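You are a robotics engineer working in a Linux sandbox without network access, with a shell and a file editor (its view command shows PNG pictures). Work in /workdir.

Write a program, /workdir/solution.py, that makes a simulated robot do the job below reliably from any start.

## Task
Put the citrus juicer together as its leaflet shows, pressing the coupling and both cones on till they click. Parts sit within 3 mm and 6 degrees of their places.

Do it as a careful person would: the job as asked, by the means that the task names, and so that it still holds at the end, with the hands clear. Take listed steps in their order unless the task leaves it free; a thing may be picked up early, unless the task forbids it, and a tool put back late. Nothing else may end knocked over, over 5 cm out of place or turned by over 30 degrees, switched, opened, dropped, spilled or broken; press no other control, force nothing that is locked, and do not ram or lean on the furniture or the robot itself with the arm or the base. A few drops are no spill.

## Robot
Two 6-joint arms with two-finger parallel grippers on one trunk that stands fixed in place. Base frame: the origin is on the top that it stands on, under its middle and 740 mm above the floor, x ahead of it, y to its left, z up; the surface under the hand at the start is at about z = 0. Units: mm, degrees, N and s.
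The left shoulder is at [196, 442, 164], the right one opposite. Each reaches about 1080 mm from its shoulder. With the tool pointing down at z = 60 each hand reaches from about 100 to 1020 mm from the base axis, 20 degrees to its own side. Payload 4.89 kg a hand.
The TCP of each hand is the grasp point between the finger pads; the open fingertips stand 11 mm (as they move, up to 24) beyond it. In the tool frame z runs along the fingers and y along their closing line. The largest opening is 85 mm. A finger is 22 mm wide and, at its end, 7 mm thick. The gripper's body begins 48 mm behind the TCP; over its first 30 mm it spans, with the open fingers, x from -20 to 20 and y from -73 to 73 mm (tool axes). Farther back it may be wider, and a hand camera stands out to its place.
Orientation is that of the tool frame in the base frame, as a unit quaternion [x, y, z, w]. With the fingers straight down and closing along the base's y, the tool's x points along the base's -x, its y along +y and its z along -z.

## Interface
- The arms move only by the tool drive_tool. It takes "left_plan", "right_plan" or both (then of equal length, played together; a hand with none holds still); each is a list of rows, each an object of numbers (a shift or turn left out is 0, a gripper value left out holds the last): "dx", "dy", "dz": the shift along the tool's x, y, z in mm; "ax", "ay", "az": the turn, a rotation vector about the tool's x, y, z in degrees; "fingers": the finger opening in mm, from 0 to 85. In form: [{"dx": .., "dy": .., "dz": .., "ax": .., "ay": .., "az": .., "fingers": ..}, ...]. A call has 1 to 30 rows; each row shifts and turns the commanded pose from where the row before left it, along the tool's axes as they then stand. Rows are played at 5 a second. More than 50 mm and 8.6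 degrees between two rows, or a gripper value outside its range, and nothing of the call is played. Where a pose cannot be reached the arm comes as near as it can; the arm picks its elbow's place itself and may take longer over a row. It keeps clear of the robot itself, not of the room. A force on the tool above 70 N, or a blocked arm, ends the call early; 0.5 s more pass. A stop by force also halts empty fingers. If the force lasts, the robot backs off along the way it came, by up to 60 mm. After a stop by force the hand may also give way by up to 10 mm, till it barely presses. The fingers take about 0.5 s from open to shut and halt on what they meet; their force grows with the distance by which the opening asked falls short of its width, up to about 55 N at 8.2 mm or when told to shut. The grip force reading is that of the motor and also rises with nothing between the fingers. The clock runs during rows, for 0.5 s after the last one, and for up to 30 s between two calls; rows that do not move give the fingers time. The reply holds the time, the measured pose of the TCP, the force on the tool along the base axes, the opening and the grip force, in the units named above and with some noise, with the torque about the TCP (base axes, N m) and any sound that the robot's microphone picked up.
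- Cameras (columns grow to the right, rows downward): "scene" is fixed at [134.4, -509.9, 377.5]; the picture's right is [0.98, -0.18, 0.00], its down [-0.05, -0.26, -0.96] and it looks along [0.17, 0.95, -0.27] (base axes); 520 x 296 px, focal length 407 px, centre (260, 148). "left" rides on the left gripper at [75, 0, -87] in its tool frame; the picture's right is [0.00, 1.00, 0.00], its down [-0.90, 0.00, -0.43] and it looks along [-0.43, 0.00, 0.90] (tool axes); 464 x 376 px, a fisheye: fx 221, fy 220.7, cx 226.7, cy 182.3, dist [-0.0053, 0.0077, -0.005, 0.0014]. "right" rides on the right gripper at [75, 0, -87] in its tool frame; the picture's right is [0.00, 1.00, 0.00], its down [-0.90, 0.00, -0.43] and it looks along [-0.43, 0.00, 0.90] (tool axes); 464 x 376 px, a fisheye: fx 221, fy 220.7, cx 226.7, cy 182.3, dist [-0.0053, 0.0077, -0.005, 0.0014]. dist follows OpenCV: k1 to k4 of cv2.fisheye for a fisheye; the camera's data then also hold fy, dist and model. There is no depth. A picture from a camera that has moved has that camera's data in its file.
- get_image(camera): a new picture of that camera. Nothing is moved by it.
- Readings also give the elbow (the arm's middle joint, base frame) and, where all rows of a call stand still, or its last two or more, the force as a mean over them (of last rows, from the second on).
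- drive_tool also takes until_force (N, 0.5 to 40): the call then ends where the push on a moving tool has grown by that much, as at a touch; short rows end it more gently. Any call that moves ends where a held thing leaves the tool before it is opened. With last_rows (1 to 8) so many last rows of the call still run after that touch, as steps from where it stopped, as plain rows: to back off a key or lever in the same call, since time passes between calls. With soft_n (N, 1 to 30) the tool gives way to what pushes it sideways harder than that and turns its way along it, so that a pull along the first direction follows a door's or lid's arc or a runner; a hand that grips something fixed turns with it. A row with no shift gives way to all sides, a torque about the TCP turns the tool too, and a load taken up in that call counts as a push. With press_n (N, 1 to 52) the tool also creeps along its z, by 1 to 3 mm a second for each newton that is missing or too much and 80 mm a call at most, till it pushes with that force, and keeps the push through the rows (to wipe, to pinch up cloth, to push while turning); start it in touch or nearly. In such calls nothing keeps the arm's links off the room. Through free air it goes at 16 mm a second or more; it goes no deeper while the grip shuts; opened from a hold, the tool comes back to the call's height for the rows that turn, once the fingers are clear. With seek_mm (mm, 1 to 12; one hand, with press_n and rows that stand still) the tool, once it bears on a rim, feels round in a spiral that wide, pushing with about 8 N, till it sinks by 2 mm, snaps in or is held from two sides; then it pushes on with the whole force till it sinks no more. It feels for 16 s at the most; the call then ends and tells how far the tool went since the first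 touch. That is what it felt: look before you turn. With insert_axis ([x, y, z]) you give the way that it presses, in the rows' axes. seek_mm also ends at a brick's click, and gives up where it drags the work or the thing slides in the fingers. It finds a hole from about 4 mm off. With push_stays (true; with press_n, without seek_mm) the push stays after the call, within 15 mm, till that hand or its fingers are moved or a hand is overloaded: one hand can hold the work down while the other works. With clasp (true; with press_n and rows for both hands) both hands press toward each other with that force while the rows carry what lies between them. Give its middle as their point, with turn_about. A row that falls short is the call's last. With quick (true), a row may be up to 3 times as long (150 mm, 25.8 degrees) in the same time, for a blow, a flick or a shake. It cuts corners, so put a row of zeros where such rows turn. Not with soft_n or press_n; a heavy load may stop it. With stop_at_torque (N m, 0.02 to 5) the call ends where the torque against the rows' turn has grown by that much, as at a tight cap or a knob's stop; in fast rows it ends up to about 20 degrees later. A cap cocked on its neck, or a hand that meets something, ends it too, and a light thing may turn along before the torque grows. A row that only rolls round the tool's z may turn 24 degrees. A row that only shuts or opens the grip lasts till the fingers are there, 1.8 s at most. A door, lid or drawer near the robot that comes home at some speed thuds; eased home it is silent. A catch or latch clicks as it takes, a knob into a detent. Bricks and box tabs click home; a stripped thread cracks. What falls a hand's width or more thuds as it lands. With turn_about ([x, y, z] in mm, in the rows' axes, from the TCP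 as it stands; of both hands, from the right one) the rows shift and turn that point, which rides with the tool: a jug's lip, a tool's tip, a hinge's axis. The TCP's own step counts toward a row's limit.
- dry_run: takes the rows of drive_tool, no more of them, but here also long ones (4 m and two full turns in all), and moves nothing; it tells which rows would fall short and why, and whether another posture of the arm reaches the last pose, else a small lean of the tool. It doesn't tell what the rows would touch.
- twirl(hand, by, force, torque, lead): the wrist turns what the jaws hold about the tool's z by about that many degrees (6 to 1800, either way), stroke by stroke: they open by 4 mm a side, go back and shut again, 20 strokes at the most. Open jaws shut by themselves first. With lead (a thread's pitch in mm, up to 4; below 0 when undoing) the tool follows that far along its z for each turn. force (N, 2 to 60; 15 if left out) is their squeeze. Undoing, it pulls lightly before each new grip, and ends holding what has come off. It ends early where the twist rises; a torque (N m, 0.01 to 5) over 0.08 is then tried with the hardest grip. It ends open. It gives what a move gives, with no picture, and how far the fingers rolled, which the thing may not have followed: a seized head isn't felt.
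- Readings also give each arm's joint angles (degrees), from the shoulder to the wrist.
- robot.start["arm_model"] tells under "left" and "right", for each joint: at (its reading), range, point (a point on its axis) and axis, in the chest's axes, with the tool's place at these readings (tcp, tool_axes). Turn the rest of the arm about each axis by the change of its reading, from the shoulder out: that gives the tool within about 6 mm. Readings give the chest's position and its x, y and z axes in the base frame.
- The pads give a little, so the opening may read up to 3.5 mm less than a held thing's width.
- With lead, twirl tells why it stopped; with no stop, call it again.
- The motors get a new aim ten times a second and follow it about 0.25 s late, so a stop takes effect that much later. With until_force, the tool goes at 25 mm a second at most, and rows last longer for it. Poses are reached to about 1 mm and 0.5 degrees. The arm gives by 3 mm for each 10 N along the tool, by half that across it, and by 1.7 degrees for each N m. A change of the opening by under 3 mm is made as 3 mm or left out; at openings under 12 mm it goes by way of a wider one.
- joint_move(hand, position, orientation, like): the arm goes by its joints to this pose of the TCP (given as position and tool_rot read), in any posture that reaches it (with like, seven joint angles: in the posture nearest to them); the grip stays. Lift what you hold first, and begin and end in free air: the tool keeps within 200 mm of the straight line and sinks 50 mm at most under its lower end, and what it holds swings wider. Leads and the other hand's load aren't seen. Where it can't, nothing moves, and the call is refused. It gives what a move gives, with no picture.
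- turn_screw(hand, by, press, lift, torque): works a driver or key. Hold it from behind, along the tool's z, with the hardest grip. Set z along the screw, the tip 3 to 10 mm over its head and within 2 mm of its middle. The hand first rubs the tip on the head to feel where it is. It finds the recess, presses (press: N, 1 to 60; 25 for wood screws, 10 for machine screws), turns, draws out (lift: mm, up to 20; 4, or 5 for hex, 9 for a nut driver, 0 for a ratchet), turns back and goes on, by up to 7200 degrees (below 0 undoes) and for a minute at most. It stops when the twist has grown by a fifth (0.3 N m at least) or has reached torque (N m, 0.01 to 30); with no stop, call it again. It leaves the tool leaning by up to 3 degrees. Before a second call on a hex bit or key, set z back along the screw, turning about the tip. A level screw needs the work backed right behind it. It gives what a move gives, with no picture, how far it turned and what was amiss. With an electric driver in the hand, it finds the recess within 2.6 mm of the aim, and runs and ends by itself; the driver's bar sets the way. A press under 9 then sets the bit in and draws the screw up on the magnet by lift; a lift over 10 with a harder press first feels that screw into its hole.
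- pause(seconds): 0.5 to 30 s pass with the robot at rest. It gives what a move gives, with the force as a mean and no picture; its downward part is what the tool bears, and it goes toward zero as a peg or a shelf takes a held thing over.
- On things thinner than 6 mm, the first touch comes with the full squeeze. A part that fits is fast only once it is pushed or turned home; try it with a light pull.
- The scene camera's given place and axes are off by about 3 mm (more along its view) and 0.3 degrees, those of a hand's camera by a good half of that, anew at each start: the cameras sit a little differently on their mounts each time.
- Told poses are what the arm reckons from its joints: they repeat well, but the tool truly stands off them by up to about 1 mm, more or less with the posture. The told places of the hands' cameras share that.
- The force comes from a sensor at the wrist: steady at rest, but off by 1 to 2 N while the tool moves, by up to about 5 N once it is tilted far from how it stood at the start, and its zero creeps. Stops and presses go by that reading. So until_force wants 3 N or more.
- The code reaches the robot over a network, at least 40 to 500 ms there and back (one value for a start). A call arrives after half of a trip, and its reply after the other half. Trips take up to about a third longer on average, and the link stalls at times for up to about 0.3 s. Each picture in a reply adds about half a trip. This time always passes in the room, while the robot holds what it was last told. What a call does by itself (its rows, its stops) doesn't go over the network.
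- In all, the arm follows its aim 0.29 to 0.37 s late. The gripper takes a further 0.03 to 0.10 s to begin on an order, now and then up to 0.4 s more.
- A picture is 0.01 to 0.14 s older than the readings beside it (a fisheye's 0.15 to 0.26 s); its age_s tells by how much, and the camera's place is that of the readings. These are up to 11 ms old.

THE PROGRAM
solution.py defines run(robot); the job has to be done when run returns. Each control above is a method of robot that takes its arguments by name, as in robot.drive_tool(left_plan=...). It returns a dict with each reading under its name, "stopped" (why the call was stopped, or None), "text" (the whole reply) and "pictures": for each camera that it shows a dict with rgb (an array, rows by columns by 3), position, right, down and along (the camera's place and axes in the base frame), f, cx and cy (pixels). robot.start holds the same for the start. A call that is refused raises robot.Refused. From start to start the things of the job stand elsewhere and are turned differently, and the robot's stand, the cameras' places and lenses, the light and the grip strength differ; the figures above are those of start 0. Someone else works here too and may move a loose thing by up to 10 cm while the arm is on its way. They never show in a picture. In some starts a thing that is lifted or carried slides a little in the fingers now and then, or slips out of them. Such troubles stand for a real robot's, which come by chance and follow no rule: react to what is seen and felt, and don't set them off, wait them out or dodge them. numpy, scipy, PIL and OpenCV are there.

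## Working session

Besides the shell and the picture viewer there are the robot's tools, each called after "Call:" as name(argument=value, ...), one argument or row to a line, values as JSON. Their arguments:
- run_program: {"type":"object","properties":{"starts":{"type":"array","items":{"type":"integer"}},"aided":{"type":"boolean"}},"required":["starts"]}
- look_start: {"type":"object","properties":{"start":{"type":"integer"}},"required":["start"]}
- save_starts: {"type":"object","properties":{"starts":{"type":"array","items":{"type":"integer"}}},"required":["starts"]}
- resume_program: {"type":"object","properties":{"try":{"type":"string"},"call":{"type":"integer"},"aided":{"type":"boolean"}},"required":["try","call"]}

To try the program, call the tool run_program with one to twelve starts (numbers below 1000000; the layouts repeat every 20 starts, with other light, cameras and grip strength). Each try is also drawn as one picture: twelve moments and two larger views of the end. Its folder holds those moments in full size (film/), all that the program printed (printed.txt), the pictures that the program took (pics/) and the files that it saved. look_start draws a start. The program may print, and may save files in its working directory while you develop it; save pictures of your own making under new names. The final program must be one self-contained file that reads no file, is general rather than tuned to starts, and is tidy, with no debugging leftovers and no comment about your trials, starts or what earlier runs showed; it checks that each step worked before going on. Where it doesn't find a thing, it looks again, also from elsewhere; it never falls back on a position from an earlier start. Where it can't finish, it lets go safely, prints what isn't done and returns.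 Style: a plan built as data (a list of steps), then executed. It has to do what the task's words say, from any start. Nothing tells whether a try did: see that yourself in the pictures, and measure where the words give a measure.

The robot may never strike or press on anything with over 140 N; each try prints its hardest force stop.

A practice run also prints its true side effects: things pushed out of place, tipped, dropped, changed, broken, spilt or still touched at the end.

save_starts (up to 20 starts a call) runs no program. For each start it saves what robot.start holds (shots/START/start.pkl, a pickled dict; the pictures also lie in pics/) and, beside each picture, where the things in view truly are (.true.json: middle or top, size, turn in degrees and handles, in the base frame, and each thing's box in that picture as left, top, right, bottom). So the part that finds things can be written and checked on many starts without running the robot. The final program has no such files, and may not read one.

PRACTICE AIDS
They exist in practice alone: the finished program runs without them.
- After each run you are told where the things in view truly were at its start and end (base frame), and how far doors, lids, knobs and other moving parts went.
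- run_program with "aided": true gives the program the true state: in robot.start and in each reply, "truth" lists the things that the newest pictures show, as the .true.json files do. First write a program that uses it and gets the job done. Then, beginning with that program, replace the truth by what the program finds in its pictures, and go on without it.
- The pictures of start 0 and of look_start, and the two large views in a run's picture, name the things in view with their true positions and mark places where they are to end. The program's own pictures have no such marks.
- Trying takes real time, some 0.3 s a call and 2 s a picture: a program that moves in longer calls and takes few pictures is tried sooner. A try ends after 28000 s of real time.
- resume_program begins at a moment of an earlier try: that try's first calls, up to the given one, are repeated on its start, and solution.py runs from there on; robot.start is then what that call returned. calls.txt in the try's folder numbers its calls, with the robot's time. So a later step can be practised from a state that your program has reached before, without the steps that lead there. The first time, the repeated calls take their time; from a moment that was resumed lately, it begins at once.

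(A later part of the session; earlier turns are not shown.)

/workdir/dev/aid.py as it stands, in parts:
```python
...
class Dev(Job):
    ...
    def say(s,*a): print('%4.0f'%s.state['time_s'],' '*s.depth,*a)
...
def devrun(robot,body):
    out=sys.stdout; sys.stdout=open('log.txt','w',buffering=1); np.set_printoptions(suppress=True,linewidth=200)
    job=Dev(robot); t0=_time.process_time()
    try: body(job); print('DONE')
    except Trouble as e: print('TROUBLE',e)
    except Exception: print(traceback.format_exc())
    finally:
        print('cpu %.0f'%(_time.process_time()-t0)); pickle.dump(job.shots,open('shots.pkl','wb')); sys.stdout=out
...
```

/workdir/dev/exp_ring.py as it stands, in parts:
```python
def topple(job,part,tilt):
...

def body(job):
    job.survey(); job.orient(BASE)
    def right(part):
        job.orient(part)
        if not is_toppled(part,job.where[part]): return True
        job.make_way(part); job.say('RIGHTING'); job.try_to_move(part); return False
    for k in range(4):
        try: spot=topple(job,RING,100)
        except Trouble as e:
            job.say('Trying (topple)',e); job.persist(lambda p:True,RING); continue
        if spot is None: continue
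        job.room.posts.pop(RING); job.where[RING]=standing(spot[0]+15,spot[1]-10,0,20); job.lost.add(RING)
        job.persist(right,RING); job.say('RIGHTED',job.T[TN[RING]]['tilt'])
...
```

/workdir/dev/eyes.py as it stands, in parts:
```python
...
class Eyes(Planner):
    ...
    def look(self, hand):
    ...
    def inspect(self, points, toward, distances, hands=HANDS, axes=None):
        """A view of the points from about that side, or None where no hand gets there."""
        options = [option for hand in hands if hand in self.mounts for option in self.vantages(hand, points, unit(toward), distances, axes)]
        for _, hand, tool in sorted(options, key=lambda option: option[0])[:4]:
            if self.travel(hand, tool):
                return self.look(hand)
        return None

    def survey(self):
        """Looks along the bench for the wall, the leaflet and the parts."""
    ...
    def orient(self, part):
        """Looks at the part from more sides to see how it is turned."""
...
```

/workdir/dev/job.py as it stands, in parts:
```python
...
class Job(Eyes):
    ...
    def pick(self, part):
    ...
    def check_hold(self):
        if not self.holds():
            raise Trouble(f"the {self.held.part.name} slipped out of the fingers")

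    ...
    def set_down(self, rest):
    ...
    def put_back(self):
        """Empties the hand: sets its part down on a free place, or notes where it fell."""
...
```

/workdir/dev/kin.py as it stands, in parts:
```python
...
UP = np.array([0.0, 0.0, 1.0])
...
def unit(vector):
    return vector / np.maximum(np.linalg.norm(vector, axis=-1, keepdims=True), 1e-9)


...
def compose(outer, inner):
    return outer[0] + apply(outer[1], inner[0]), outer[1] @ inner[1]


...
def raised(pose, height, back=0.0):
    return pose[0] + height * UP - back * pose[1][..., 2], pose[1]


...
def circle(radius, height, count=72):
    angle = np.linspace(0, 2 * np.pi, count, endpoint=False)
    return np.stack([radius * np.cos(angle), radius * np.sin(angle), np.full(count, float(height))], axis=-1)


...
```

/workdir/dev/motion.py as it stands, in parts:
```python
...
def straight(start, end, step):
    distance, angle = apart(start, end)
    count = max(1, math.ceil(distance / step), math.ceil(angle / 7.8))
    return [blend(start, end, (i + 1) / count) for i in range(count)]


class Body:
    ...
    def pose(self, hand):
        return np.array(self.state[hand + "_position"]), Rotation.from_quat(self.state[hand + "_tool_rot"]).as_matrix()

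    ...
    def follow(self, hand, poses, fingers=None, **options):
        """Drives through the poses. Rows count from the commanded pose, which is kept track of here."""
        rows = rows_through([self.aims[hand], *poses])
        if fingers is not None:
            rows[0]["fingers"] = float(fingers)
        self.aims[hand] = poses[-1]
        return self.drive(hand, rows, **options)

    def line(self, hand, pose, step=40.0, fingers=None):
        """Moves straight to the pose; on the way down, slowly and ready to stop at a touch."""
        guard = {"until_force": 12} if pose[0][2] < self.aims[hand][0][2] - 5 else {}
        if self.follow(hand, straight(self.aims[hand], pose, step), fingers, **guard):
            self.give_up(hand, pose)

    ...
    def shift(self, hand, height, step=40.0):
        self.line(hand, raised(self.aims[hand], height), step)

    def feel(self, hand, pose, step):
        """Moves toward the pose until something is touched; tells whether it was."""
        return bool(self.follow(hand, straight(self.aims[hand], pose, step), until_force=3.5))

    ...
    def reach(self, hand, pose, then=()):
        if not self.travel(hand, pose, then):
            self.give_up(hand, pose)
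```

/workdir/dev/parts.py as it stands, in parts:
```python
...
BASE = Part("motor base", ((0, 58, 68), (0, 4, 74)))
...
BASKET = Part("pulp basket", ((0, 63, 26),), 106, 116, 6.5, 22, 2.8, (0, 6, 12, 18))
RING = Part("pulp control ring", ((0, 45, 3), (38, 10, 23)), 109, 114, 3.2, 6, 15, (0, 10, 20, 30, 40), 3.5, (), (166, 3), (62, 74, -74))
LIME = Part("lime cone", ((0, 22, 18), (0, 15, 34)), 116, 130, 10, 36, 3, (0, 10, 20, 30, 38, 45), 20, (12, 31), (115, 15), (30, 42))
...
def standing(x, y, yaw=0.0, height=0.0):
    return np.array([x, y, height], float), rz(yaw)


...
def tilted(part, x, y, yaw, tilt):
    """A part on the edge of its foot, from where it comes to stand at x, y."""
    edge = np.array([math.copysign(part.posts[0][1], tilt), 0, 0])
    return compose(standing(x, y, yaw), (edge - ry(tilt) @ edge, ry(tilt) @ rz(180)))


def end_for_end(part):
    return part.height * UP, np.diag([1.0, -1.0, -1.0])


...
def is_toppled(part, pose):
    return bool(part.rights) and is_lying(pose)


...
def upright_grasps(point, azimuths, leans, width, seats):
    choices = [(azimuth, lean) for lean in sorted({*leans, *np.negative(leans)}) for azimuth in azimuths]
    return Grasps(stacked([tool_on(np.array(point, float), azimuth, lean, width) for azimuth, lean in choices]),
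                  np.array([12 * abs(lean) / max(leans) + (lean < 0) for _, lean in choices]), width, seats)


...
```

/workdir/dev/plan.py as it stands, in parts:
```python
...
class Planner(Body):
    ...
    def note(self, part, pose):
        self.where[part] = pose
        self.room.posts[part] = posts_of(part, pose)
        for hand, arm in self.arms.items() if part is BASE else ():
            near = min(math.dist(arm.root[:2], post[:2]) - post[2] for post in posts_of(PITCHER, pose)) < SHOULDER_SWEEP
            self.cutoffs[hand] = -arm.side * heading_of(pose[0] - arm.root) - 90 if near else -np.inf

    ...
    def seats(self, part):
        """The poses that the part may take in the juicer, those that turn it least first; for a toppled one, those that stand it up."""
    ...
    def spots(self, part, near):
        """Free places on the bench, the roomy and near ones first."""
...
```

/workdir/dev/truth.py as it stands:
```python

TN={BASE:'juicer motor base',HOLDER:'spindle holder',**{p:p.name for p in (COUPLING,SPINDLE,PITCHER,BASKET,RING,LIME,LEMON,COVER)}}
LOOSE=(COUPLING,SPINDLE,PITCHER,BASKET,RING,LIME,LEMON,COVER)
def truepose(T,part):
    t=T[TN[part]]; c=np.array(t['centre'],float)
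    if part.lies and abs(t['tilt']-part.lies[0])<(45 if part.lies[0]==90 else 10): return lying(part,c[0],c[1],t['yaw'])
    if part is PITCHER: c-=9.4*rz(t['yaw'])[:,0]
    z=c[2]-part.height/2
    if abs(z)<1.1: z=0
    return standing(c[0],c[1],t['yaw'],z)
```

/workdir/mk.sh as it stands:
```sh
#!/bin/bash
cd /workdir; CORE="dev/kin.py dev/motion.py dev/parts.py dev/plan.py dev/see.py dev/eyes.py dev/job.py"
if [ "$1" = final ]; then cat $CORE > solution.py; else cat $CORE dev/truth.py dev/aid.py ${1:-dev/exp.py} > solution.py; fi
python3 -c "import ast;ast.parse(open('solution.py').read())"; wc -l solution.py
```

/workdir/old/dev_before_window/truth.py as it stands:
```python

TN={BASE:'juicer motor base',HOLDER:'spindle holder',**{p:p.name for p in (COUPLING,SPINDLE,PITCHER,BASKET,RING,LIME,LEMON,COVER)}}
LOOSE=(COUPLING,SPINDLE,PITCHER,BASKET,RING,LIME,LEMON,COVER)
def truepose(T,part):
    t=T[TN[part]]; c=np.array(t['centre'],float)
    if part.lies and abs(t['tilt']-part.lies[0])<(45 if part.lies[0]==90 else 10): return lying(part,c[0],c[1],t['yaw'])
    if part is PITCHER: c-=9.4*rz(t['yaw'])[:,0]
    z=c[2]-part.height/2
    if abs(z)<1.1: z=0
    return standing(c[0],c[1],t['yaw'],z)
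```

```bash
cd /workdir && cat dev/kin.py; sed -n 1,140p dev/see.py
```

```text
import copy
import functools
import itertools
import math
from dataclasses import dataclass
from typing import NamedTuple

import cv2
import numpy as np
from scipy import ndimage
from scipy.sparse.csgraph import shortest_path
from scipy.spatial.transform import Rotation

UP = np.array([0.0, 0.0, 1.0])
DOWN = np.diag([-1.0, 1.0, -1.0])
HANDS = ("left", "right")


def turn(vector):
    return Rotation.from_rotvec(vector, degrees=True).as_matrix()


def turn_of(matrix):
    return Rotation.from_matrix(matrix).as_rotvec(degrees=True)


def rz(angle):
    return turn([0.0, 0.0, angle])


def ry(angle):
    return turn([0.0, angle, 0.0])


def unit(vector):
    return vector / np.maximum(np.linalg.norm(vector, axis=-1, keepdims=True), 1e-9)


def wrap(angle, period=360.0):
    return (angle + period / 2) % period - period / 2


def apply(axes, vector):
    return (axes @ np.asarray(vector, float)[..., None])[..., 0]


def compose(outer, inner):
    return outer[0] + apply(outer[1], inner[0]), outer[1] @ inner[1]


def placed(pose, points):
    return pose[0][..., None, :] + points @ np.swapaxes(pose[1], -1, -2)


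def inverse(pose):
    return -pose[1].T @ pose[0], pose[1].T


def stacked(poses):
    return np.array([pose[0] for pose in poses]), np.array([pose[1] for pose in poses])


def pick_out(poses, index):
    return poses[0][index], poses[1][index]


def raised(pose, height, back=0.0):
    return pose[0] + height * UP - back * pose[1][..., 2], pose[1]


def heading_of(vector):
    return math.degrees(math.atan2(vector[1], vector[0]))


def circle(radius, height, count=72):
    angle = np.linspace(0, 2 * np.pi, count, endpoint=False)
    return np.stack([radius * np.cos(angle), radius * np.sin(angle), np.full(count, float(height))], axis=-1)


def box(*sides):
    return np.stack(np.meshgrid(*sides, indexing="ij"), axis=-1).reshape(-1, len(sides)).astype(float)


def lathe(*profile):
    return np.vstack([circle(radius, height, 48) for radius, height in profile])


def tip_reach(gap):
    return float(np.interp(gap, [0, 20, 40, 60, 85], [24.0, 24.0, 22.7, 18.9, 11.0]))


def hand_balls(gap):
    tip, half = tip_reach(gap), gap / 2
    balls = [(0, 0, -135, 42), (0, 0, -105, 40), (82, 0, -98, 26), (52, 0, -112, 16)]
    for s in (-1, 1):
        balls += [(0, s * 18, -74, 27), (0, s * (46 + 0.12 * gap), -68, 19), (0, s * (33 + 0.25 * gap), tip - 68, 17),
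                  (0, s * (half + 14), tip - 48, 16), (0, s * (half + 5), tip - 28, 12),
                  (6, s * (half + 3.5), tip - 7, 6), (-6, s * (half + 3.5), tip - 7, 6)]
    return np.array(balls, float)


class Arm:
    LATERAL, SHOULDER_OUT, ELBOW_OUT, UPPER, FORE, WRIST, TOOL = 134.0, 138.0, 7.0, 425.0, 392.0, 100.0, 242.0

    def __init__(self, hand, start):
        model = start["arm_model"][hand]
        self.side = 1.0 if hand == "left" else -1.0
        self.root = np.array(start["chest position"]) + model["point"][0]
        low, high = np.delete(np.array(model["range"]), 2, axis=0).T
        self.low = np.maximum(low + 4, [-999, -999, 14, -999, 28, -999])
        self.high = np.minimum(high - 3, [999, 999, 999, 999, 152, 999])

    def frames(self, joints):
        q = np.radians(np.atleast_2d(joints))[:, :, None]
        heading = -self.side * q[:, 0]
        ahead = np.hstack([np.cos(heading), np.sin(heading), 0 * heading])
        inward = self.side * np.cross(ahead, UP)
        elbow = self.root + self.UPPER * (np.sin(q[:, 1]) * ahead + np.cos(q[:, 1]) * UP)
        fore = q[:, 1] + q[:, 2]
        wrist = elbow + self.FORE * (np.sin(fore) * ahead + np.cos(fore) * UP)
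        pitch = fore - q[:, 3]
        out = np.cos(pitch) * ahead - np.sin(pitch) * UP
        z = -(np.cos(pitch) * UP + np.sin(pitch) * ahead) * np.sin(q[:, 4]) + inward * np.cos(q[:, 4])
        x = -out * np.cos(q[:, 5]) + self.side * np.cross(z, out) * np.sin(q[:, 5])
        centre = wrist + self.LATERAL * inward + self.WRIST * out
        return inward, elbow, wrist, out, centre, np.stack([x, np.cross(z, x), z], axis=-1)

    def pose(self, joints):
        *_, centre, axes = self.frames(joints)
        return centre + self.TOOL * axes[..., 2], axes

    def joints(self, position, axes):
        axes = np.reshape(axes, (-1, 3, 3))
        z = axes[..., 2]
        centre = np.reshape(position, (-1, 3)) - self.TOOL * z - self.root
        with np.errstate(invalid="ignore"):
            heading = np.arctan2(centre[:, 1], centre[:, 0]) + self.side * np.arcsin(self.LATERAL / np.hypot(*centre[:, :2].T))
            ahead = np.stack([np.cos(heading), np.sin(heading), 0 * heading], axis=-1)
            inward = self.side * np.cross(ahead, UP)
            out = unit(self.side * np.cross(inward, z))
            wrist = centre - self.WRIST * out
            far, high = (wrist * ahead).sum(-1), wrist[:, 2]
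            bend = np.arccos((far ** 2 + high ** 2 - self.UPPER ** 2 - self.FORE ** 2) / (2 * self.UPPER * self.FORE))
            lift = np.arctan2(far, high) - np.arctan2(self.FORE * np.sin(bend), self.UPPER + self.FORE * np.cos(bend))
            pitch = np.arctan2(-out[:, 2], (out * ahead).sum(-1))
            x = axes[..., 0]
            roll = np.arctan2(self.side * (x * np.cross(z, out)).sum(-1), -(x * out).sum(-1))
            q = np.degrees(np.stack([-self.side * heading, lift, bend, lift + bend - pitch,
                                     np.arccos((z * inward).sum(-1)), roll], axis=-1))
        return q

    def links(self, joints):
        inward, elbow, wrist, out, centre, axes = self.frames(joints)
        root = self.root + 0 * inward
        z = axes[..., 2]
        return [(root - 140 * UP, root + 20 * UP, 62, 4),
                (root + 60 * inward, root + 158 * inward - 0.05 * (elbow - root), 60, 3),
                (root + 138 * inward + 0.15 * (elbow - root), root + 138 * inward + 0.9 * (elbow - root), 52, 7),
                (elbow + 20 * inward, elbow + 147 * inward, 58, 4),
                (elbow + 7 * inward + 0.15 * (wrist - elbow), wrist + 7 * inward, 41, 9),
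                (wrist - 13 * inward, wrist + 127 * inward, 42, 5),
                (centre - 110 * out, centre + 10 * out, 42, 4),
                (centre - 20 * z, centre + 80 * z, 42, 4)]

    def balls(self, joints, gap, load=()):
        groups = []
        for a, b, radius, count in self.links(joints):
            points = a[:, None] + np.linspace(0, 1, count)[:, None] * (b - a)[:, None]
            groups.append((points, np.full(count, float(radius))))
        position, axes = self.pose(joints)
        for local in (hand_balls(gap), np.reshape(load, (-1, 4))):
            groups.append((position[:, None] + local[:, :3] @ axes.transpose(0, 2, 1), local[:, 3]))
        return groups


def between(first, second):
    (p, r), (q, s) = first, second
    square = (p ** 2).sum(-1)[:, :, None] + (q ** 2).sum(-1)[:, None, :] - 2 * p @ q.transpose(0, 2, 1)
    return (np.sqrt(np.maximum(square, 0)) - r[:, None] - s).min(axis=(1, 2))


def slimmed(groups):
    """The arm's balls with its load made smaller: the robot keeps a wide berth of itself, but not of what it holds."""
    return [*groups[:-1], (groups[-1][0], groups[-1][1] - 28)]


def joined(groups):
    return np.concatenate([g[0] for g in groups], axis=1), np.concatenate([g[1] for g in groups])


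# Tints: weights of red, green and blue that set a part off from what lies behind it.
LIGHT, DARK = (0.33, 0.33, 0.33), (-0.33, -0.33, -0.33)
ORANGE, BLUE = (0.7, 0.0, -0.7), (-0.7, 0.0, 0.7)
YELLOW, GREEN = (-0.2, 0.8, -0.6), (-0.5, 0.8, -0.3)


class Look(NamedTuple):
    spot: tuple             # colour, radius and height by which the part is spotted from above
    outlines: list          # convex bodies, each with its tint (None where either side may be the lighter one)
    enough: float           # the match of the outlines from which on the part counts as seen
    marks: list = ()        # outlines that tell how it is turned
    facing: tuple = ()      # the side from which the marks show best


# Colours: ranges of hue, saturation and brightness, in shares of the bench's colour.
ANY = (-999, 999)
GREENISH = (75, 135), (0.3, 9), ANY
GLINTING = "bare metal, which has no colour of its own but strong contrasts"
LOOKS = {
    BASKET: Look((None, 60.5, 25.5), [(lathe((62.6, 25.7)), LIGHT), (lathe((59.5, 25.5)), DARK), (lathe((6.8, 7.4)), DARK)], 0.17),
    BASE: Look((None, 52, 67.5), [(lathe((58, 5), (57.2, 54), (54.2, 67.5)), LIGHT), (lathe((54.2, 67.5)), LIGHT),
                                  (lathe((50.1, 67)), DARK)], 0.21, [(box((-28, 28), (-58,), (24, 38)), DARK)], (0, -1, 0.8)),
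    RING: Look((((5, 33), (0.2, 9), ANY), 44, 2), [(lathe((44.7, 0), (44.7, 3)), ORANGE), (lathe((11.2, 1.5)), BLUE)], 0.5,
               [(box((35.5, 41), (-8, 8), (2, 22)), None), (box((36, 41), (-8, 8), (21,)), LIGHT)], (-0.3, 0, 1)),
    LEMON: Look((((38, 64), (0.5, 9), ANY), 27, 14), [(lathe((28, 0), (27.3, 13), (22, 26), (13.6, 38), (2, 46)), YELLOW)], 0.55),
    LIME: Look((GREENISH, 20, 10), [(lathe((21.5, 0), (21.8, 2), (16.2, 18), (10.8, 27), (1.8, 34)), YELLOW)], 0.55),
    COVER: Look((GREENISH, 11, 58), [(lathe((10.5, 49), (10.2, 63.5)), GREEN)], 0.5),
    HOLDER: Look((((22, 58), (0.14, 0.5), (0.5, 9)), 25, 16),
                 [(box((-28, 28), (-22, 22), (0, 18)), ORANGE), (box((-28, 28), (-22, 22), (18,)), None)], 0.4),
    COUPLING: Look(((ANY, (-9, 0.45), (-9, 0.65)), 13, 13), [(lathe((10.6, 0), (10.6, 30)), DARK)], 0.55),
    PITCHER: Look((None, 56.5, 59.5), [(lathe((58.3, 59.5)), LIGHT), (lathe((54.8, 59.5)), DARK), (lathe((48.3, 2.5)), LIGHT),
                                       (lathe((15.2, 39.3)), LIGHT), (lathe((11.7, 39.3)), DARK)], 0.14,
                  [(box((55, 82), (-3.5, 3.5), (13, 19.5)), LIGHT), (box((55, 91), (-2.5, 2.5), (12, 56)), LIGHT)], (0.3, 0.3, 1)),
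    SPINDLE: Look((GLINTING, 20, 7), [(lathe((5, 0), (5.4, 18), (5.4, 40)), LIGHT), (lathe((2.8, 18), (2.8, 54)), LIGHT)], 0.2)}
SOCKET, BORE = [(lathe((5.4, 30)), DARK)], [(lathe((3.7, 30)), DARK)]
PADS = [*((box((-9.6, 10.7), (side * 42.2, side * 44.4), (-27.2, 7.7)), DARK) for side in (-1, 1)),
        *((box((10.7,), (side * 44.4, side * 49.6), (-27.2, 7.7)), None) for side in (-1, 1))]


def outline(eye, points, spacing=2.5):
    """Evenly spaced points along the edge of a convex body as it is seen from the eye."""
    ahead = unit(points.mean(axis=0) - eye)
    rays = points - eye
    flat = rays @ np.linalg.svd([ahead])[2][1:].T / np.maximum(rays @ ahead, 1)[:, None]
    hull = cv2.convexHull((flat * 1000).astype(np.float32), returnPoints=False)[:, 0]
    hull = np.append(hull, hull[0])
    length = np.append(0, np.cumsum(np.linalg.norm(np.diff(flat[hull], axis=0), axis=1))) * np.linalg.norm(points.mean(axis=0) - eye)
    at = np.linspace(0, length[-1], int(np.clip(length[-1] / spacing, 16, 90)), endpoint=False)
    return np.stack([np.interp(at, length, points[hull, axis]) for axis in range(3)], axis=-1)


def finger_bodies(gap):
    tip, half = tip_reach(gap), gap / 2
    sizes = ((12, half - 0.5, half + 8, tip - 40, tip + 1), (14, half + 5, half + 15, tip - 50, tip - 14),
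             (19, half, half + 32, tip - 70, tip - 41), (22, 0, 78, -82, -48))
    return [box((-wide, wide), side * np.linspace(inner, outer, 4), (back, front))
            for side in (-1, 1) for wide, inner, outer, back, front in sizes]


class View:
    """A hand camera's picture, the pose that it was taken from, and where in it nothing is in the way."""

    def __init__(self, picture, tool, mount):
        self.rgb = cv2.GaussianBlur(picture["rgb"].astype(np.float32), (0, 0), 0.9)
        self.tool = tool
        self.camera = tool[0] + tool[1] @ mount, np.array([picture[key] for key in ("right", "down", "along")]).T
        self.focal, self.centre = np.array([picture["f"], picture["fy"]]), np.array([picture["cx"], picture["cy"]])
        self.bend = [*picture["dist"][::-1], 1.0]
        rows, columns = np.indices(self.rgb.shape[:2])
        self.shown = (np.hypot(columns - self.centre[0], rows - self.centre[1]) < 1.04 * self.focal[0]).astype(np.uint8)
        self.shown[[0, 1, -2, -1]] = self.shown[:, [0, 1, -2, -1]] = 0
        self.fields = {}

    def project(self, points):
        local = (points - self.camera[0]) @ self.camera[1]
        off = np.maximum(np.hypot(local[..., 0], local[..., 1]), 1e-9)
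        angle = np.arctan2(off, local[..., 2])
        bent = angle * np.polyval(self.bend, np.minimum(angle, 1.3) ** 2)
        return local[..., :2] * (bent / off)[..., None] * self.focal + self.centre

    def sample(self, image, pixels):
        flat = np.asarray(pixels, np.float32).reshape(-1, pixels.shape[-2], 2)
        return cv2.remap(image, flat, None, cv2.INTER_LINEAR).reshape(pixels.shape[:-1] + image.shape[2:])

    def sees(self, points):
        return self.sample(self.shown, self.project(points)) > 0

    def hide(self, points):
        cv2.fillPoly(self.shown, [self.project(outline(self.camera[0], points)).round().astype(np.int32)], 0)

    def hide_balls(self, centres, radii):
        for centre, radius in zip(centres, radii):
            ray = centre - self.camera[0]
            if np.linalg.norm(ray) > radius + 20 and unit(ray) @ self.camera[1][:, 2] > 0:
                self.hide(centre + circle(1.1 * radius, 0, 12)[:, :2] @ np.linalg.svd([ray])[2][1:])

    def blurred(self):
        view = copy.copy(self)
        view.rgb, view.fields = cv2.GaussianBlur(self.rgb, (0, 0), 2), {}
        return view

    def slopes(self, tint):
        """The picture's gradient toward a tint, scaled so that all clear edges are about equally strong."""
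        if tint not in self.fields:
            level = np.sqrt(self.rgb + 4) @ np.float32(tint)
            field = np.dstack([cv2.Scharr(level, -1, 1, 0), cv2.Scharr(level, -1, 0, 1)])
            size = np.linalg.norm(field, axis=-1)
            grain = np.percentile(size[self.shown > 0], 35)
            self.fields[tint] = field / (cv2.dilate(size, np.ones((5, 5))) + 3 * grain)[..., None]
        return self.fields[tint]

    def from_above(self, image, xs, ys, height=0.0):
        """The image as it would lie on a level plane, and how much each cell of that plane counts."""
        points = box(xs, ys, [height]).reshape(len(xs), len(ys), 3)
        pixels = self.project(points)
        steep = (self.camera[0][2] - height) / np.linalg.norm(points - self.camera[0], axis=-1)
        return self.sample(image, pixels), np.float32(self.sample(self.shown, pixels) * np.maximum(steep - 0.45, 0))

    def tones(self):
        """The picture in shares of the bench's own colour, which takes the light and the camera's cast out of it."""
        if "tones" not in self.fields:
            colours, weights = self.from_above(self.rgb, np.arange(120, 500, 10), self.camera[0][1] + np.arange(-400, 400, 10))
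            self.fields["tones"] = self.rgb / np.median(colours[weights >= 0.5 * weights.max()] + 1, axis=0)
        return self.fields["tones"]

    def likeness(self, colour):
        """How much each pixel is of a colour (ranges of hue, saturation and brightness), or else of a light line."""
        if colour is GLINTING:
            level = np.log(self.rgb.mean(axis=-1) + 5)
            return 1.7 * np.tanh(10 * np.abs(cv2.GaussianBlur(level, (0, 0), 0.7) - cv2.GaussianBlur(level, (0, 0), 4)))
        if colour is None:
            level = np.sqrt(self.rgb.mean(axis=-1))
            ridge = level - cv2.GaussianBlur(level, (0, 0), 1.5)
            return np.tanh(ridge / (3 * np.median(np.abs(ridge[self.shown > 0]))))
        values = cv2.cvtColor(self.tones(), cv2.COLOR_RGB2HSV)
        low, high = np.float32(colour).T
        return np.clip(0.5 + np.minimum(values - low, high - values) / np.float32([10, 0.08, 0.2]), 0, 1).min(axis=-1)
```

```bash
cd /workdir && cat dev/env.py; ls runs | tail -30; cat runs/033_start240/printed.txt | head -20
```

```text
import sys,pickle,glob,json,time
sys.path.insert(0,'/workdir/dev')
from sheet import *
for f in ('kin','motion','parts','plan','see','eyes','job'): exec(open(f'/workdir/dev/{f}.py').read())
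def shots(run,start='*'): return pickle.load(open(glob.glob(f'/workdir/runs/{run:03d}_start{start}/shots.pkl')[0],'rb'))
def bgr(im): return np.ascontiguousarray(np.clip(im,0,255).astype(np.uint8)[...,::-1])
def survey(s):
    f=[g for g in glob.glob(f'/workdir/runs/*_start{s}/shots.pkl') if 9<=int(g.split('/')[3][:3])<=11][0]
    return pickle.load(open(f,'rb'))
_start=pickle.load(open('/workdir/shots/0/start.pkl','rb'))
class _R: start=_start
_B=Body(_R)
MOUNT=np.array([75.,0,-87])
np.set_printoptions(suppress=True,linewidth=170)
def mkview(sh,err=np.zeros(3),fingers=True):
    h=sh['hand']; _B.state=sh['state']
    v=View(sh['pic'],_B.pose(h),MOUNT+err)
    if fingers:
        for b in finger_bodies(_B.gap(h)): v.hide(placed(v.tool,b))
        balls=joined(_B.shape(h)[:5]+_B.shape(_B.other(h))+[(MAST[None,:,:3],MAST[:,3])])
        v.hide_balls(balls[0][0],balls[1])
    return v
def draw(v,looks,pose,c=None,w=100,px=300,gain=1.0):
    c=pose[0] if c is None else c
    d=unit(c-v.camera[0]); u=unit(v.camera[1][:,0]-d*(v.camera[1][:,0]@d)); t=np.cross(d,u); D=np.linalg.norm(c-v.camera[0])
    g=(np.indices((px,px))[::-1]+.5)*w/px-w/2
    pix=v.project(c+g[0][...,None]*u+g[1][...,None]*t)
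    im=bgr(v.sample(v.rgb,pix)*gain); im[v.sample(v.shown,pix)==0,0]=200
    for body,tint in looks:
        P=placed(pose,outline((v.camera[0]-pose[0])@pose[1],body))-v.camera[0]
        for p in np.stack([P@u,P@t],-1)/(P@d)[:,None]*D*px/w+px/2-.5: cv2.circle(im,tuple(np.round(p*16).astype(int)),10,(255,0,255),-1,cv2.LINE_AA,4)
    return im
exec(open('/workdir/dev/truth.py').read())
def allshots(*runs):
    for run in runs:
        for f in sorted(glob.glob(f'/workdir/runs/{run:03d}_start*/shots.pkl')):
            yield int(f.split('/')[3][9:]),pickle.load(open(f,'rb'))
def stretch(im,lo=1,hi=60):
    a,b=np.percentile(im,[lo,hi]); return np.clip((im-a)/(b-a+1e-6)*255,0,255).astype(np.uint8)
PARTS={p.name:p for p in TN}
def calib(S):
    out={}
    for h in HANDS:
        V=[mkview(x,fingers=False) for x in S if x['tag']=='survey' and x['hand']==h][:1]
        p,sc=fit(V,PADS,V[0].tool,np.c_[np.diag([6,6,7]),np.zeros((3,3))]); out[h]=-compose(inverse(V[0].tool),p)[0]
    return out
def dataset(*runs):
    for run in runs:
        try: C=pickle.load(open(f'/tmp/calib{run}.pkl','rb'))
        except Exception: C={}
        for s,S in allshots(run):
            if s not in C: C[s]=calib(S); pickle.dump(C,open(f'/tmp/calib{run}.pkl','wb'))
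            for x in S: x['err']=C[s][x['hand']]; x['start']=s; x['run']=run
            yield s,S
def V(x): return mkview(x,x['err'])
def slides(pose,r): return np.c_[r*pose[1][:2],np.zeros((2,3))]

def NV(x):
    h=x['hand']; _B.state=x['state']; v=View(x['pic'],_B.pose(h),x['mount']); v.shown=np.unpackbits(x['shown'])[:v.shown.size].reshape(v.shown.shape); return v
is_upright=lambda p:p[1][2,2]>0.9
031_start212
031_start213
031_start214
031_start215
031_start218
032_start220
032_start221
032_start223
032_start225
032_start227
032_start231
032_start237
033_start240
033_start241
033_start242
033_start243
033_start244
033_start245
033_start246
033_start247
033_start248
033_start249
033_start250
033_start251
034_start260
034_start261
034_start264
034_start266
034_start269
034_start274
```

```bash
cd /workdir && for s in 260 261 264 266 269 274; do echo "== $s"; grep -E "TOPPLED|RIGHT|choose|thud|examine pulp control ring" runs/034_start$s/log.txt | sed -E 's/ +/ /g; s/pulp control //' | cut -c1-110 | head -24; done; sed -n 1,30p dev/lib0.py
```

```text
== 260
== 261
 89 TOPPLED ring [ 440. -240.] top toward 60
 101 examine ring
 126 RIGHTING
 126 choose right stage [ 412. -224. 43.] lean 31 w 35
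 184 examine ring
 212 RIGHTING
 212 choose left stage [ 352. -256. 43.] lean 31 w 35
 275 examine ring
 295 RIGHTED 0
 347 TOPPLED ring [200. -90.] top toward 90
 351 examine ring
 378 RIGHTING
 378 choose left stage [228. -74. 43.] lean 41 w 35
 441 examine ring
 458 RIGHTING
 458 choose right stage [184. -62. 43.] lean 31 w 35
 520 examine ring
 543 RIGHTING
 543 choose right stage [179. -78. 40.] lean 41 w 35
 600 heard thud
 607 examine ring
 622 RIGHTING
 622 choose right stage [172. -74. 43.] lean 31 w 35
 676 examine ring
== 264
 86 TOPPLED ring [200. 60.] top toward -60
 94 examine ring
 113 RIGHTING
 113 choose right stage [201. 58. 14.] lean 39 w 35
 168 examine ring
 191 RIGHTING
 191 choose left stage [184. 88. 43.] lean 31 w 35
 247 examine ring
 267 RIGHTING
 267 choose right stage [172. 76. 43.] lean 31 w 35
 326 examine ring
 349 RIGHTING
 349 choose right stage [201. 58. 14.] lean 39 w 35
 396 examine ring
 423 RIGHTING
 423 choose right stage [184. 88. 43.] lean 41 w 35
 474 examine ring
 496 RIGHTED 0
 542 TOPPLED ring [200. 30.] top toward 30
 555 examine ring
 573 RIGHTING
 573 choose right stage [172. 46. 43.] lean 31 w 35
 630 examine ring
 656 RIGHTING
== 266
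 108 TOPPLED ring [260. -90.] top toward -90
 112 examine ring
 132 RIGHTING
 132 choose left stage [288. -74. 43.] lean 41 w 35
 183 examine ring
 202 RIGHTED 0
 246 TOPPLED ring [260. -90.] top toward 30
 258 examine ring
 278 RIGHTING
 278 choose left stage [260. -57. 43.] lean 31 w 35
 328 examine ring
 347 RIGHTING
 347 choose left stage [260. -57. 43.] lean 31 w 35
 403 examine ring
 430 RIGHTING
 430 choose left stage [260. -57. 43.] lean 31 w 35
 490 examine ring
 514 RIGHTING
 514 choose left stage [260. -57. 43.] lean 31 w 35
 567 examine ring
 585 RIGHTING
 585 choose right stage [244. -62. 43.] lean 31 w 35
 640 examine ring
 668 RIGHTING
== 269
 146 TOPPLED ring [410. 750.] top toward 30
 152 examine ring
 174 RIGHTING
 174 choose left stage [443. 750. 43.] lean 31 w 35
 221 heard thud
 226 examine ring
 249 RIGHTING
 249 choose left stage [438. 779. 14.] lean 39 w 35
 297 examine ring
 317 RIGHTING
 317 choose left stage [440. 813. 43.] lean 41 w 35
 370 examine ring
 395 RIGHTED 0
 442 TOPPLED ring [440. 660.] top toward 120
 446 examine ring
 467 RIGHTING
 467 choose left stage [440. 693. 43.] lean 41 w 35
 518 examine ring
 540 RIGHTED 0
== 274
import numpy as np, pickle, math
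from scipy.spatial.transform import Rotation as Rot
DOWN=np.diag([-1.,1.,-1.])
def rz(a): return Rot.from_euler('z',a,degrees=True).as_matrix()
def ry(a): return Rot.from_euler('y',a,degrees=True).as_matrix()
def rx(a): return Rot.from_euler('x',a,degrees=True).as_matrix()
CAM=np.array([75.,0,-87])
class Arm:
    def __init__(s,robot):
        s.r=robot; s.last=robot.start; s.n=0
        s.truth={}
        s.note(robot.start)
    def note(s,r):
        for t in r.get('truth') or []:
            s.truth[t['name']]=t
    def pose(s,h):
        return np.array(s.last[h+'_position']),Rot.from_quat(s.last[h+'_tool_rot']).as_matrix()
    def rows(s,h,p,R,step=45.,ang=8.,fingers=None,frm=None):
        p0,R0=frm or s.pose(h)
        p=np.array(p,float)
        rv=Rot.from_matrix(R0.T@R).as_rotvec(degrees=True)
        n=max(1,math.ceil(np.linalg.norm(p-p0)/step),math.ceil(np.linalg.norm(rv)/ang))
        out=[];Rc=R0
        for i in range(n):
            d=Rc.T@(p-p0)/n
            row=dict(dx=d[0],dy=d[1],dz=d[2],ax=rv[0]/n,ay=rv[1]/n,az=rv[2]/n)
            if fingers is not None: row['fingers']=fingers
            out.append({k:float(v) for k,v in row.items()})
            Rc=Rc@Rot.from_rotvec(rv/n,degrees=True).as_matrix()
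        return out
```

```bash
cd /workdir && cp -r dev old/dev_before_ring 2>/dev/null; python3 - <<'E'
src=open('dev/exp_ring.py').read()
head=src[:src.index('def body(job)')]
open('dev/exp_ring2.py','w').write(head+'''
VARIANTS=[(65,76,45),(75,72,45),(65,82,45),(75,62,45),(65,70,45),(75,80,45)]
def peek(job,near):
    for d in ((220,300),(300,380)):
        job.inspect(np.array([*near[:2],0])+circle(70,0),UP,d)
        if TN[RING] in job.seen: break
    t=job.T[TN[RING]]; job.note(RING,truepose(job.T,RING)); job.oriented.add(RING); job.lost.discard(RING); return t
def body(job):
    global grasps_of
    job.survey(); job.orient(BASE); plain=grasps_of
    k0=int(job.where[BASE][0][1])%6
    for k in range(6):
        lean,tilt,step=VARIANTS[(k+k0)%len(VARIANTS)]
        def mine(part,pose):
            if is_toppled(part,pose) and part is RING:
                sides=[upright_grasps((0,y,part.height-6+(lean>70)*1.5),(0,180),(lean,),35,True) for y in (-27,27)]
                return [side._replace(tools=compose(end_for_end(part),side.tools)) for side in sides]
            return plain(part,pose)
        grasps_of=mine; object.__setattr__(RING,'rights',(tilt,))
        try:
            if not is_toppled(RING,job.where[RING]):
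                spot=topple(job,RING,110)
                if spot is None: return
                t=peek(job,spot); job.say('FLIPPED',t['tilt'],t['centre'])
                if abs(t['tilt']-166)>6: continue
            job.track=lambda p,v:True
            goal,_=job.pick(RING); del job.track
            hand,part,grasp=job.held
            if goal[1][2,2]>0.7 or goal[1][2,2]<0: 
                job.say('STAGING'); job.set_down(goal); peek(job,goal[0]); continue
            tool=compose(goal,grasp.tools)
            job.reach(hand,raised(tool,110),[tool]); job.line(hand,raised(tool,25),25); job.feel(hand,raised(tool,-4),2); job.check_hold()
            dz=job.pose(hand)[0][2]-tool[0][2]
            job.look(hand); t=job.T[TN[RING]]; before=(t['tilt'],t['centre'])
            job.loads[hand],job.held=(),None
            job.follow(hand,[job.aims[hand]]*2+straight(job.aims[hand],raised(job.aims[hand],0,88),step),fingers=grasp.width+8)
            job.note(RING,standing(*goal[0][:2])); job.shift(hand,45,12)
            land=goal[0]+45*(1-math.cos(math.radians(tilt)))*unit(goal[1][:,2]*[1,1,0])*0
            t=peek(job,goal[0])
            hinge=goal[0]+goal[1]@[-45,0,0]; want=hinge-45*unit(goal[1][:,2]*[1,1,0])
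            job.say('RESULT',lean,tilt,step,'elev %.0f dz %.1f'%(90-math.degrees(math.acos(-tool[1][2,2])),dz),'held',before[0],'-> tilt',t['tilt'],'off %.0f'%math.dist(t['centre'][:2],want[:2]))
        except Trouble as e:
            job.__dict__.pop('track',None)
            job.say('Trying',lean,tilt,e)
            if job.held: job.put_back()
            peek(job,job.where[RING][0])
def run(robot): devrun(robot,body)
''')
E
./mk.sh dev/exp_ring2.py
```

```text
1975 solution.py
```

Call:
run_program(
  starts=[261,264,266,269],
  aided=true,
)

```text
start 261: the program ran to its end; ended at 42 s after 29 calls; force stops 0; side effects: none; picture: runs/035_start261/film.png
truly, at the start (base frame, mm): juicer motor base middle [408.0, 129.0, 37.0], turned 104.0 degrees; drive spindle middle [244.0, 199.0, 31.0], turned -72.0 degrees; juice pitcher middle [443.0, 290.0, 30.0], turned 1.0 degrees; pulp basket middle [413.0, -54.0, 13.0], turned 8.0 degrees; pulp control ring middle [209.0, -155.0, 12.0], turned 42.0 degrees; dust cover middle [402.0, 461.0, 32.0], turned 153.0 degrees; drive coupling middle [166.0, 206.0, 11.0], turned -88.0 degrees; lime cone middle [289.0, 21.0, 17.0], turned -62.0 degrees; lemon cone middle [253.0, 400.0, 23.0], turned -73.0 degrees; citrus juicer leaflet middle [640.0, 100.0, 133.0], turned -90.0 degrees; spindle holder middle [244.0, 199.0, 9.0], turned -72.0 degrees
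truly, at the end (base frame, mm): juicer motor base middle [408.0, 129.0, 37.0], turned 104.0 degrees; drive spindle middle [244.0, 199.0, 31.0], turned -72.0 degrees; juice pitcher middle [443.0, 290.0, 30.0], turned 1.0 degrees; pulp basket middle [413.0, -54.0, 13.0], turned 8.0 degrees; pulp control ring middle [209.0, -155.0, 12.0], turned 42.0 degrees; dust cover middle [402.0, 461.0, 32.0], turned 153.0 degrees; drive coupling middle [166.0, 206.0, 11.0], turned -88.0 degrees; lime cone middle [289.0, 21.0, 17.0], turned -62.0 degrees; lemon cone middle [253.0, 400.0, 23.0], turned -73.0 degrees; citrus juicer leaflet middle [640.0, 100.0, 133.0], turned -90.0 degrees; spindle holder middle [244.0, 199.0, 9.0], turned -72.0 degrees

start 264: the program ran to its end; ended at 40 s after 36 calls; force stops 0; side effects: none; picture: runs/035_start264/film.png
truly, at the start (base frame, mm): juicer motor base middle [407.0, 271.0, 37.0], turned 87.0 degrees; drive spindle middle [283.0, 419.0, 31.0], turned -90.0 degrees; juice pitcher middle [447.0, 515.0, 30.0], turned -9.0 degrees; pulp basket middle [411.0, 81.0, 13.0], turned -91.0 degrees; pulp control ring middle [224.0, 14.0, 12.0], turned 108.0 degrees; dust cover middle [180.0, 610.0, 32.0], turned -85.0 degrees; drive coupling middle [220.0, 482.0, 11.0], turned -13.0 degrees; lime cone middle [256.0, 182.0, 17.0], turned -19.0 degrees; lemon cone middle [215.0, 318.0, 23.0], turned -174.0 degrees; citrus juicer leaflet middle [640.0, 300.0, 133.0], turned -90.0 degrees; brass thumb nut middle [326.0, -225.0, 8.0], turned -90.0 degrees; spindle holder middle [283.0, 419.0, 9.0], turned -90.0 degrees; brass thumb nut middle [271.0, -225.0, 8.0], turned -90.0 degrees
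truly, at the end (base frame, mm): juicer motor base middle [407.0, 271.0, 37.0], turned 87.0 degrees; drive spindle middle [283.0, 419.0, 31.0], turned -90.0 degrees; juice pitcher middle [447.0, 515.0, 30.0], turned -9.0 degrees; pulp basket middle [411.0, 81.0, 13.0], turned -91.0 degrees; pulp control ring middle [224.0, 14.0, 12.0], turned 108.0 degrees; dust cover middle [180.0, 610.0, 32.0], turned -85.0 degrees; drive coupling middle [220.0, 482.0, 11.0], turned -13.0 degrees; lime cone middle [256.0, 182.0, 17.0], turned -19.0 degrees; lemon cone middle [215.0, 318.0, 23.0], turned -174.0 degrees; citrus juicer leaflet middle [640.0, 300.0, 133.0], turned -90.0 degrees; spindle holder middle [283.0, 419.0, 9.0], turned -90.0 degrees

start 266: the program ran to its end; ended at 51 s after 44 calls; force stops 0; side effects: none; picture: runs/035_start266/film.png
truly, at the start (base frame, mm): juicer motor base middle [404.0, 183.0, 37.0], turned -157.0 degrees; drive spindle middle [260.0, 308.0, 31.0], turned -85.0 degrees; juice pitcher middle [399.0, 338.0, 30.0], turned -1.0 degrees; pulp basket middle [450.0, -4.0, 13.0], turned -74.0 degrees; pulp control ring middle [275.0, -95.0, 12.0], turned 2.0 degrees; dust cover middle [214.0, 540.0, 32.0], turned 79.0 degrees; drive coupling middle [206.0, 47.0, 11.0], turned 146.0 degrees; lime cone middle [316.0, -212.0, 17.0], turned 70.0 degrees; lemon cone middle [211.0, 210.0, 23.0], turned 38.0 degrees; citrus juicer leaflet middle [640.0, 200.0, 133.0], turned -90.0 degrees; spindle holder middle [260.0, 308.0, 9.0], turned -85.0 degrees
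truly, at the end (base frame, mm): juicer motor base middle [404.0, 183.0, 37.0], turned -157.0 degrees; drive spindle middle [260.0, 308.0, 31.0], turned -85.0 degrees; juice pitcher middle [399.0, 338.0, 30.0], turned -1.0 degrees; pulp basket middle [450.0, -4.0, 13.0], turned -74.0 degrees; pulp control ring middle [275.0, -95.0, 12.0], turned 2.0 degrees; dust cover middle [214.0, 540.0, 32.0], turned 79.0 degrees; drive coupling middle [206.0, 47.0, 11.0], turned 146.0 degrees; lime cone middle [316.0, -212.0, 17.0], turned 70.0 degrees; lemon cone middle [211.0, 210.0, 23.0], turned 38.0 degrees; spindle holder middle [260.0, 308.0, 9.0], turned -85.0 degrees; brass thumb nut middle [326.0, -325.0, 8.0], turned -90.0 degrees; brass thumb nut middle [271.0, -325.0, 8.0], turned -90.0 degrees; citrus juicer leaflet middle [640.0, 200.0, 133.0], turned -90.0 degrees; stand post middle [276.0, -397.0, 51.0], turned -90.0 degrees; post holder middle [276.0, -425.0, 10.0], turned -90.0 degrees; stand post middle [276.0, -453.0, 51.0], turned -90.0 degrees

start 269: the program ran to its end; ended at 55 s after 43 calls; force stops 0; side effects: none; picture: runs/035_start269/film.png
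truly, at the start (base frame, mm): juicer motor base middle [355.0, 537.0, 37.0], turned 37.0 degrees; drive spindle middle [304.0, 688.0, 31.0], turned -105.0 degrees; juice pitcher middle [124.0, 799.0, 30.0], turned 176.0 degrees; pulp basket middle [418.0, 356.0, 13.0], turned -91.0 degrees; pulp control ring middle [410.0, 214.0, 12.0], turned 8.0 degrees; dust cover middle [416.0, 923.0, 32.0], turned -156.0 degrees; drive coupling middle [216.0, 364.0, 11.0], turned -118.0 degrees; lime cone middle [227.0, 443.0, 17.0], turned -28.0 degrees; lemon cone middle [207.0, 618.0, 23.0], turned -160.0 degrees; glass vase middle [361.0, -55.0, 50.0], turned -90.0 degrees; glass vase middle [441.0, -55.0, 50.0], turned -90.0 degrees; stand post middle [276.0, 3.0, 51.0], turned -90.0 degrees; stand post middle [276.0, -53.0, 51.0], turned -90.0 degrees; brass thumb nut middle [326.0, 75.0, 8.0], turned -90.0 degrees; glass vase middle [494.0, -130.0, 50.0], turned -90.0 degrees; post holder middle [276.0, -25.0, 10.0], turned -90.0 degrees
truly, at the end (base frame, mm): juicer motor base middle [355.0, 537.0, 37.0], turned 37.0 degrees; drive spindle middle [304.0, 688.0, 31.0], turned -105.0 degrees; juice pitcher middle [124.0, 799.0, 30.0], turned 176.0 degrees; pulp basket middle [418.0, 356.0, 13.0], turned -91.0 degrees; pulp control ring middle [410.0, 214.0, 12.0], turned 8.0 degrees; dust cover middle [416.0, 923.0, 32.0], turned -156.0 degrees; drive coupling middle [216.0, 364.0, 11.0], turned -118.0 degrees; lime cone middle [227.0, 443.0, 17.0], turned -28.0 degrees; lemon cone middle [207.0, 618.0, 23.0], turned -160.0 degrees; spindle holder middle [304.0, 688.0, 9.0], turned -105.0 degrees; citrus juicer leaflet middle [638.0, 543.0, 133.0], turned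 -90.0 degrees; brass thumb nut middle [326.0, 75.0, 8.0], turned -90.0 degrees; brass thumb nut middle [271.0, 75.0, 8.0], turned -90.0 degrees
```

```bash
cd /workdir && tail -n 3 runs/035_start261/log.txt; sed -i 's/topple(job,RING,110)/topple(job,RING,100)/' dev/exp_ring2.py; cat /tmp/r1.py
```

```text
KeyError: Part(name='pulp control ring', posts=((0, 45, 3), (38, 10, 23)), seat=109, entry=114, entered=3.2, width=6, grip_at=15, leans=(0, 10, 20, 30, 40), bears=3.5, click_at=(), lies=(166, 3), rights=(82,))

cpu 2
exec(open('/workdir/dev/env.py').read())
class Fake: pass
x=shots(32,237)[-1]
R=Fake(); R.start=dict(_start); R.start.update(x['state']); J=Job(R)
J.room.wall=854; J.room.leaflet=(540,854-455); J.room.right_end=854-960
for n,p in x['where'].items(): J.note(PARTS[n],p)
J.fitted=[PARTS[n] for n in x['fitted']]
print({n:p[0].round() for n,p in x['where'].items()}, yaw_of(J.where[RING]),yaw_of(J.where[BASE]))
print([(h,len(w)) for h,g,w in J.picks(RING)])
try: print(J.choose(RING))
except Trouble as e: print(e)
J.keep_free=[J.where[RING][0]]
while not J.picks(RING) and (o:=J.neighbour(RING)):
    c=J.choose(o); print('WAY',o.name,c.goal[0]); J.note(o,c.goal)
J.keep_free=[]
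c=J.choose(RING); print(c.hand,c.goal[0],c.to_seat)
```

```bash
cd /workdir && python3 - <<'E'
s=open('dev/exp_ring2.py').read()
old="grasps_of=mine; object.__setattr__(RING,'rights',(tilt,))"
assert old in s
s=s.replace(old,"""grasps_of=mine
        job.seats=lambda part:[tilted(part,*spot,yaw,tilt) for spot in job.spots(part,job.where[part][0])[:90:10] for yaw in range(0,360,30)] if is_toppled(part,job.where[part]) else Job.seats(job,part)""")
open('dev/exp_ring2.py','w').write(s)
E
grep -n "topple(job,RING" dev/exp_ring2.py; ./mk.sh dev/exp_ring2.py
```

```text
47:                spot=topple(job,RING,100)
1976 solution.py
```

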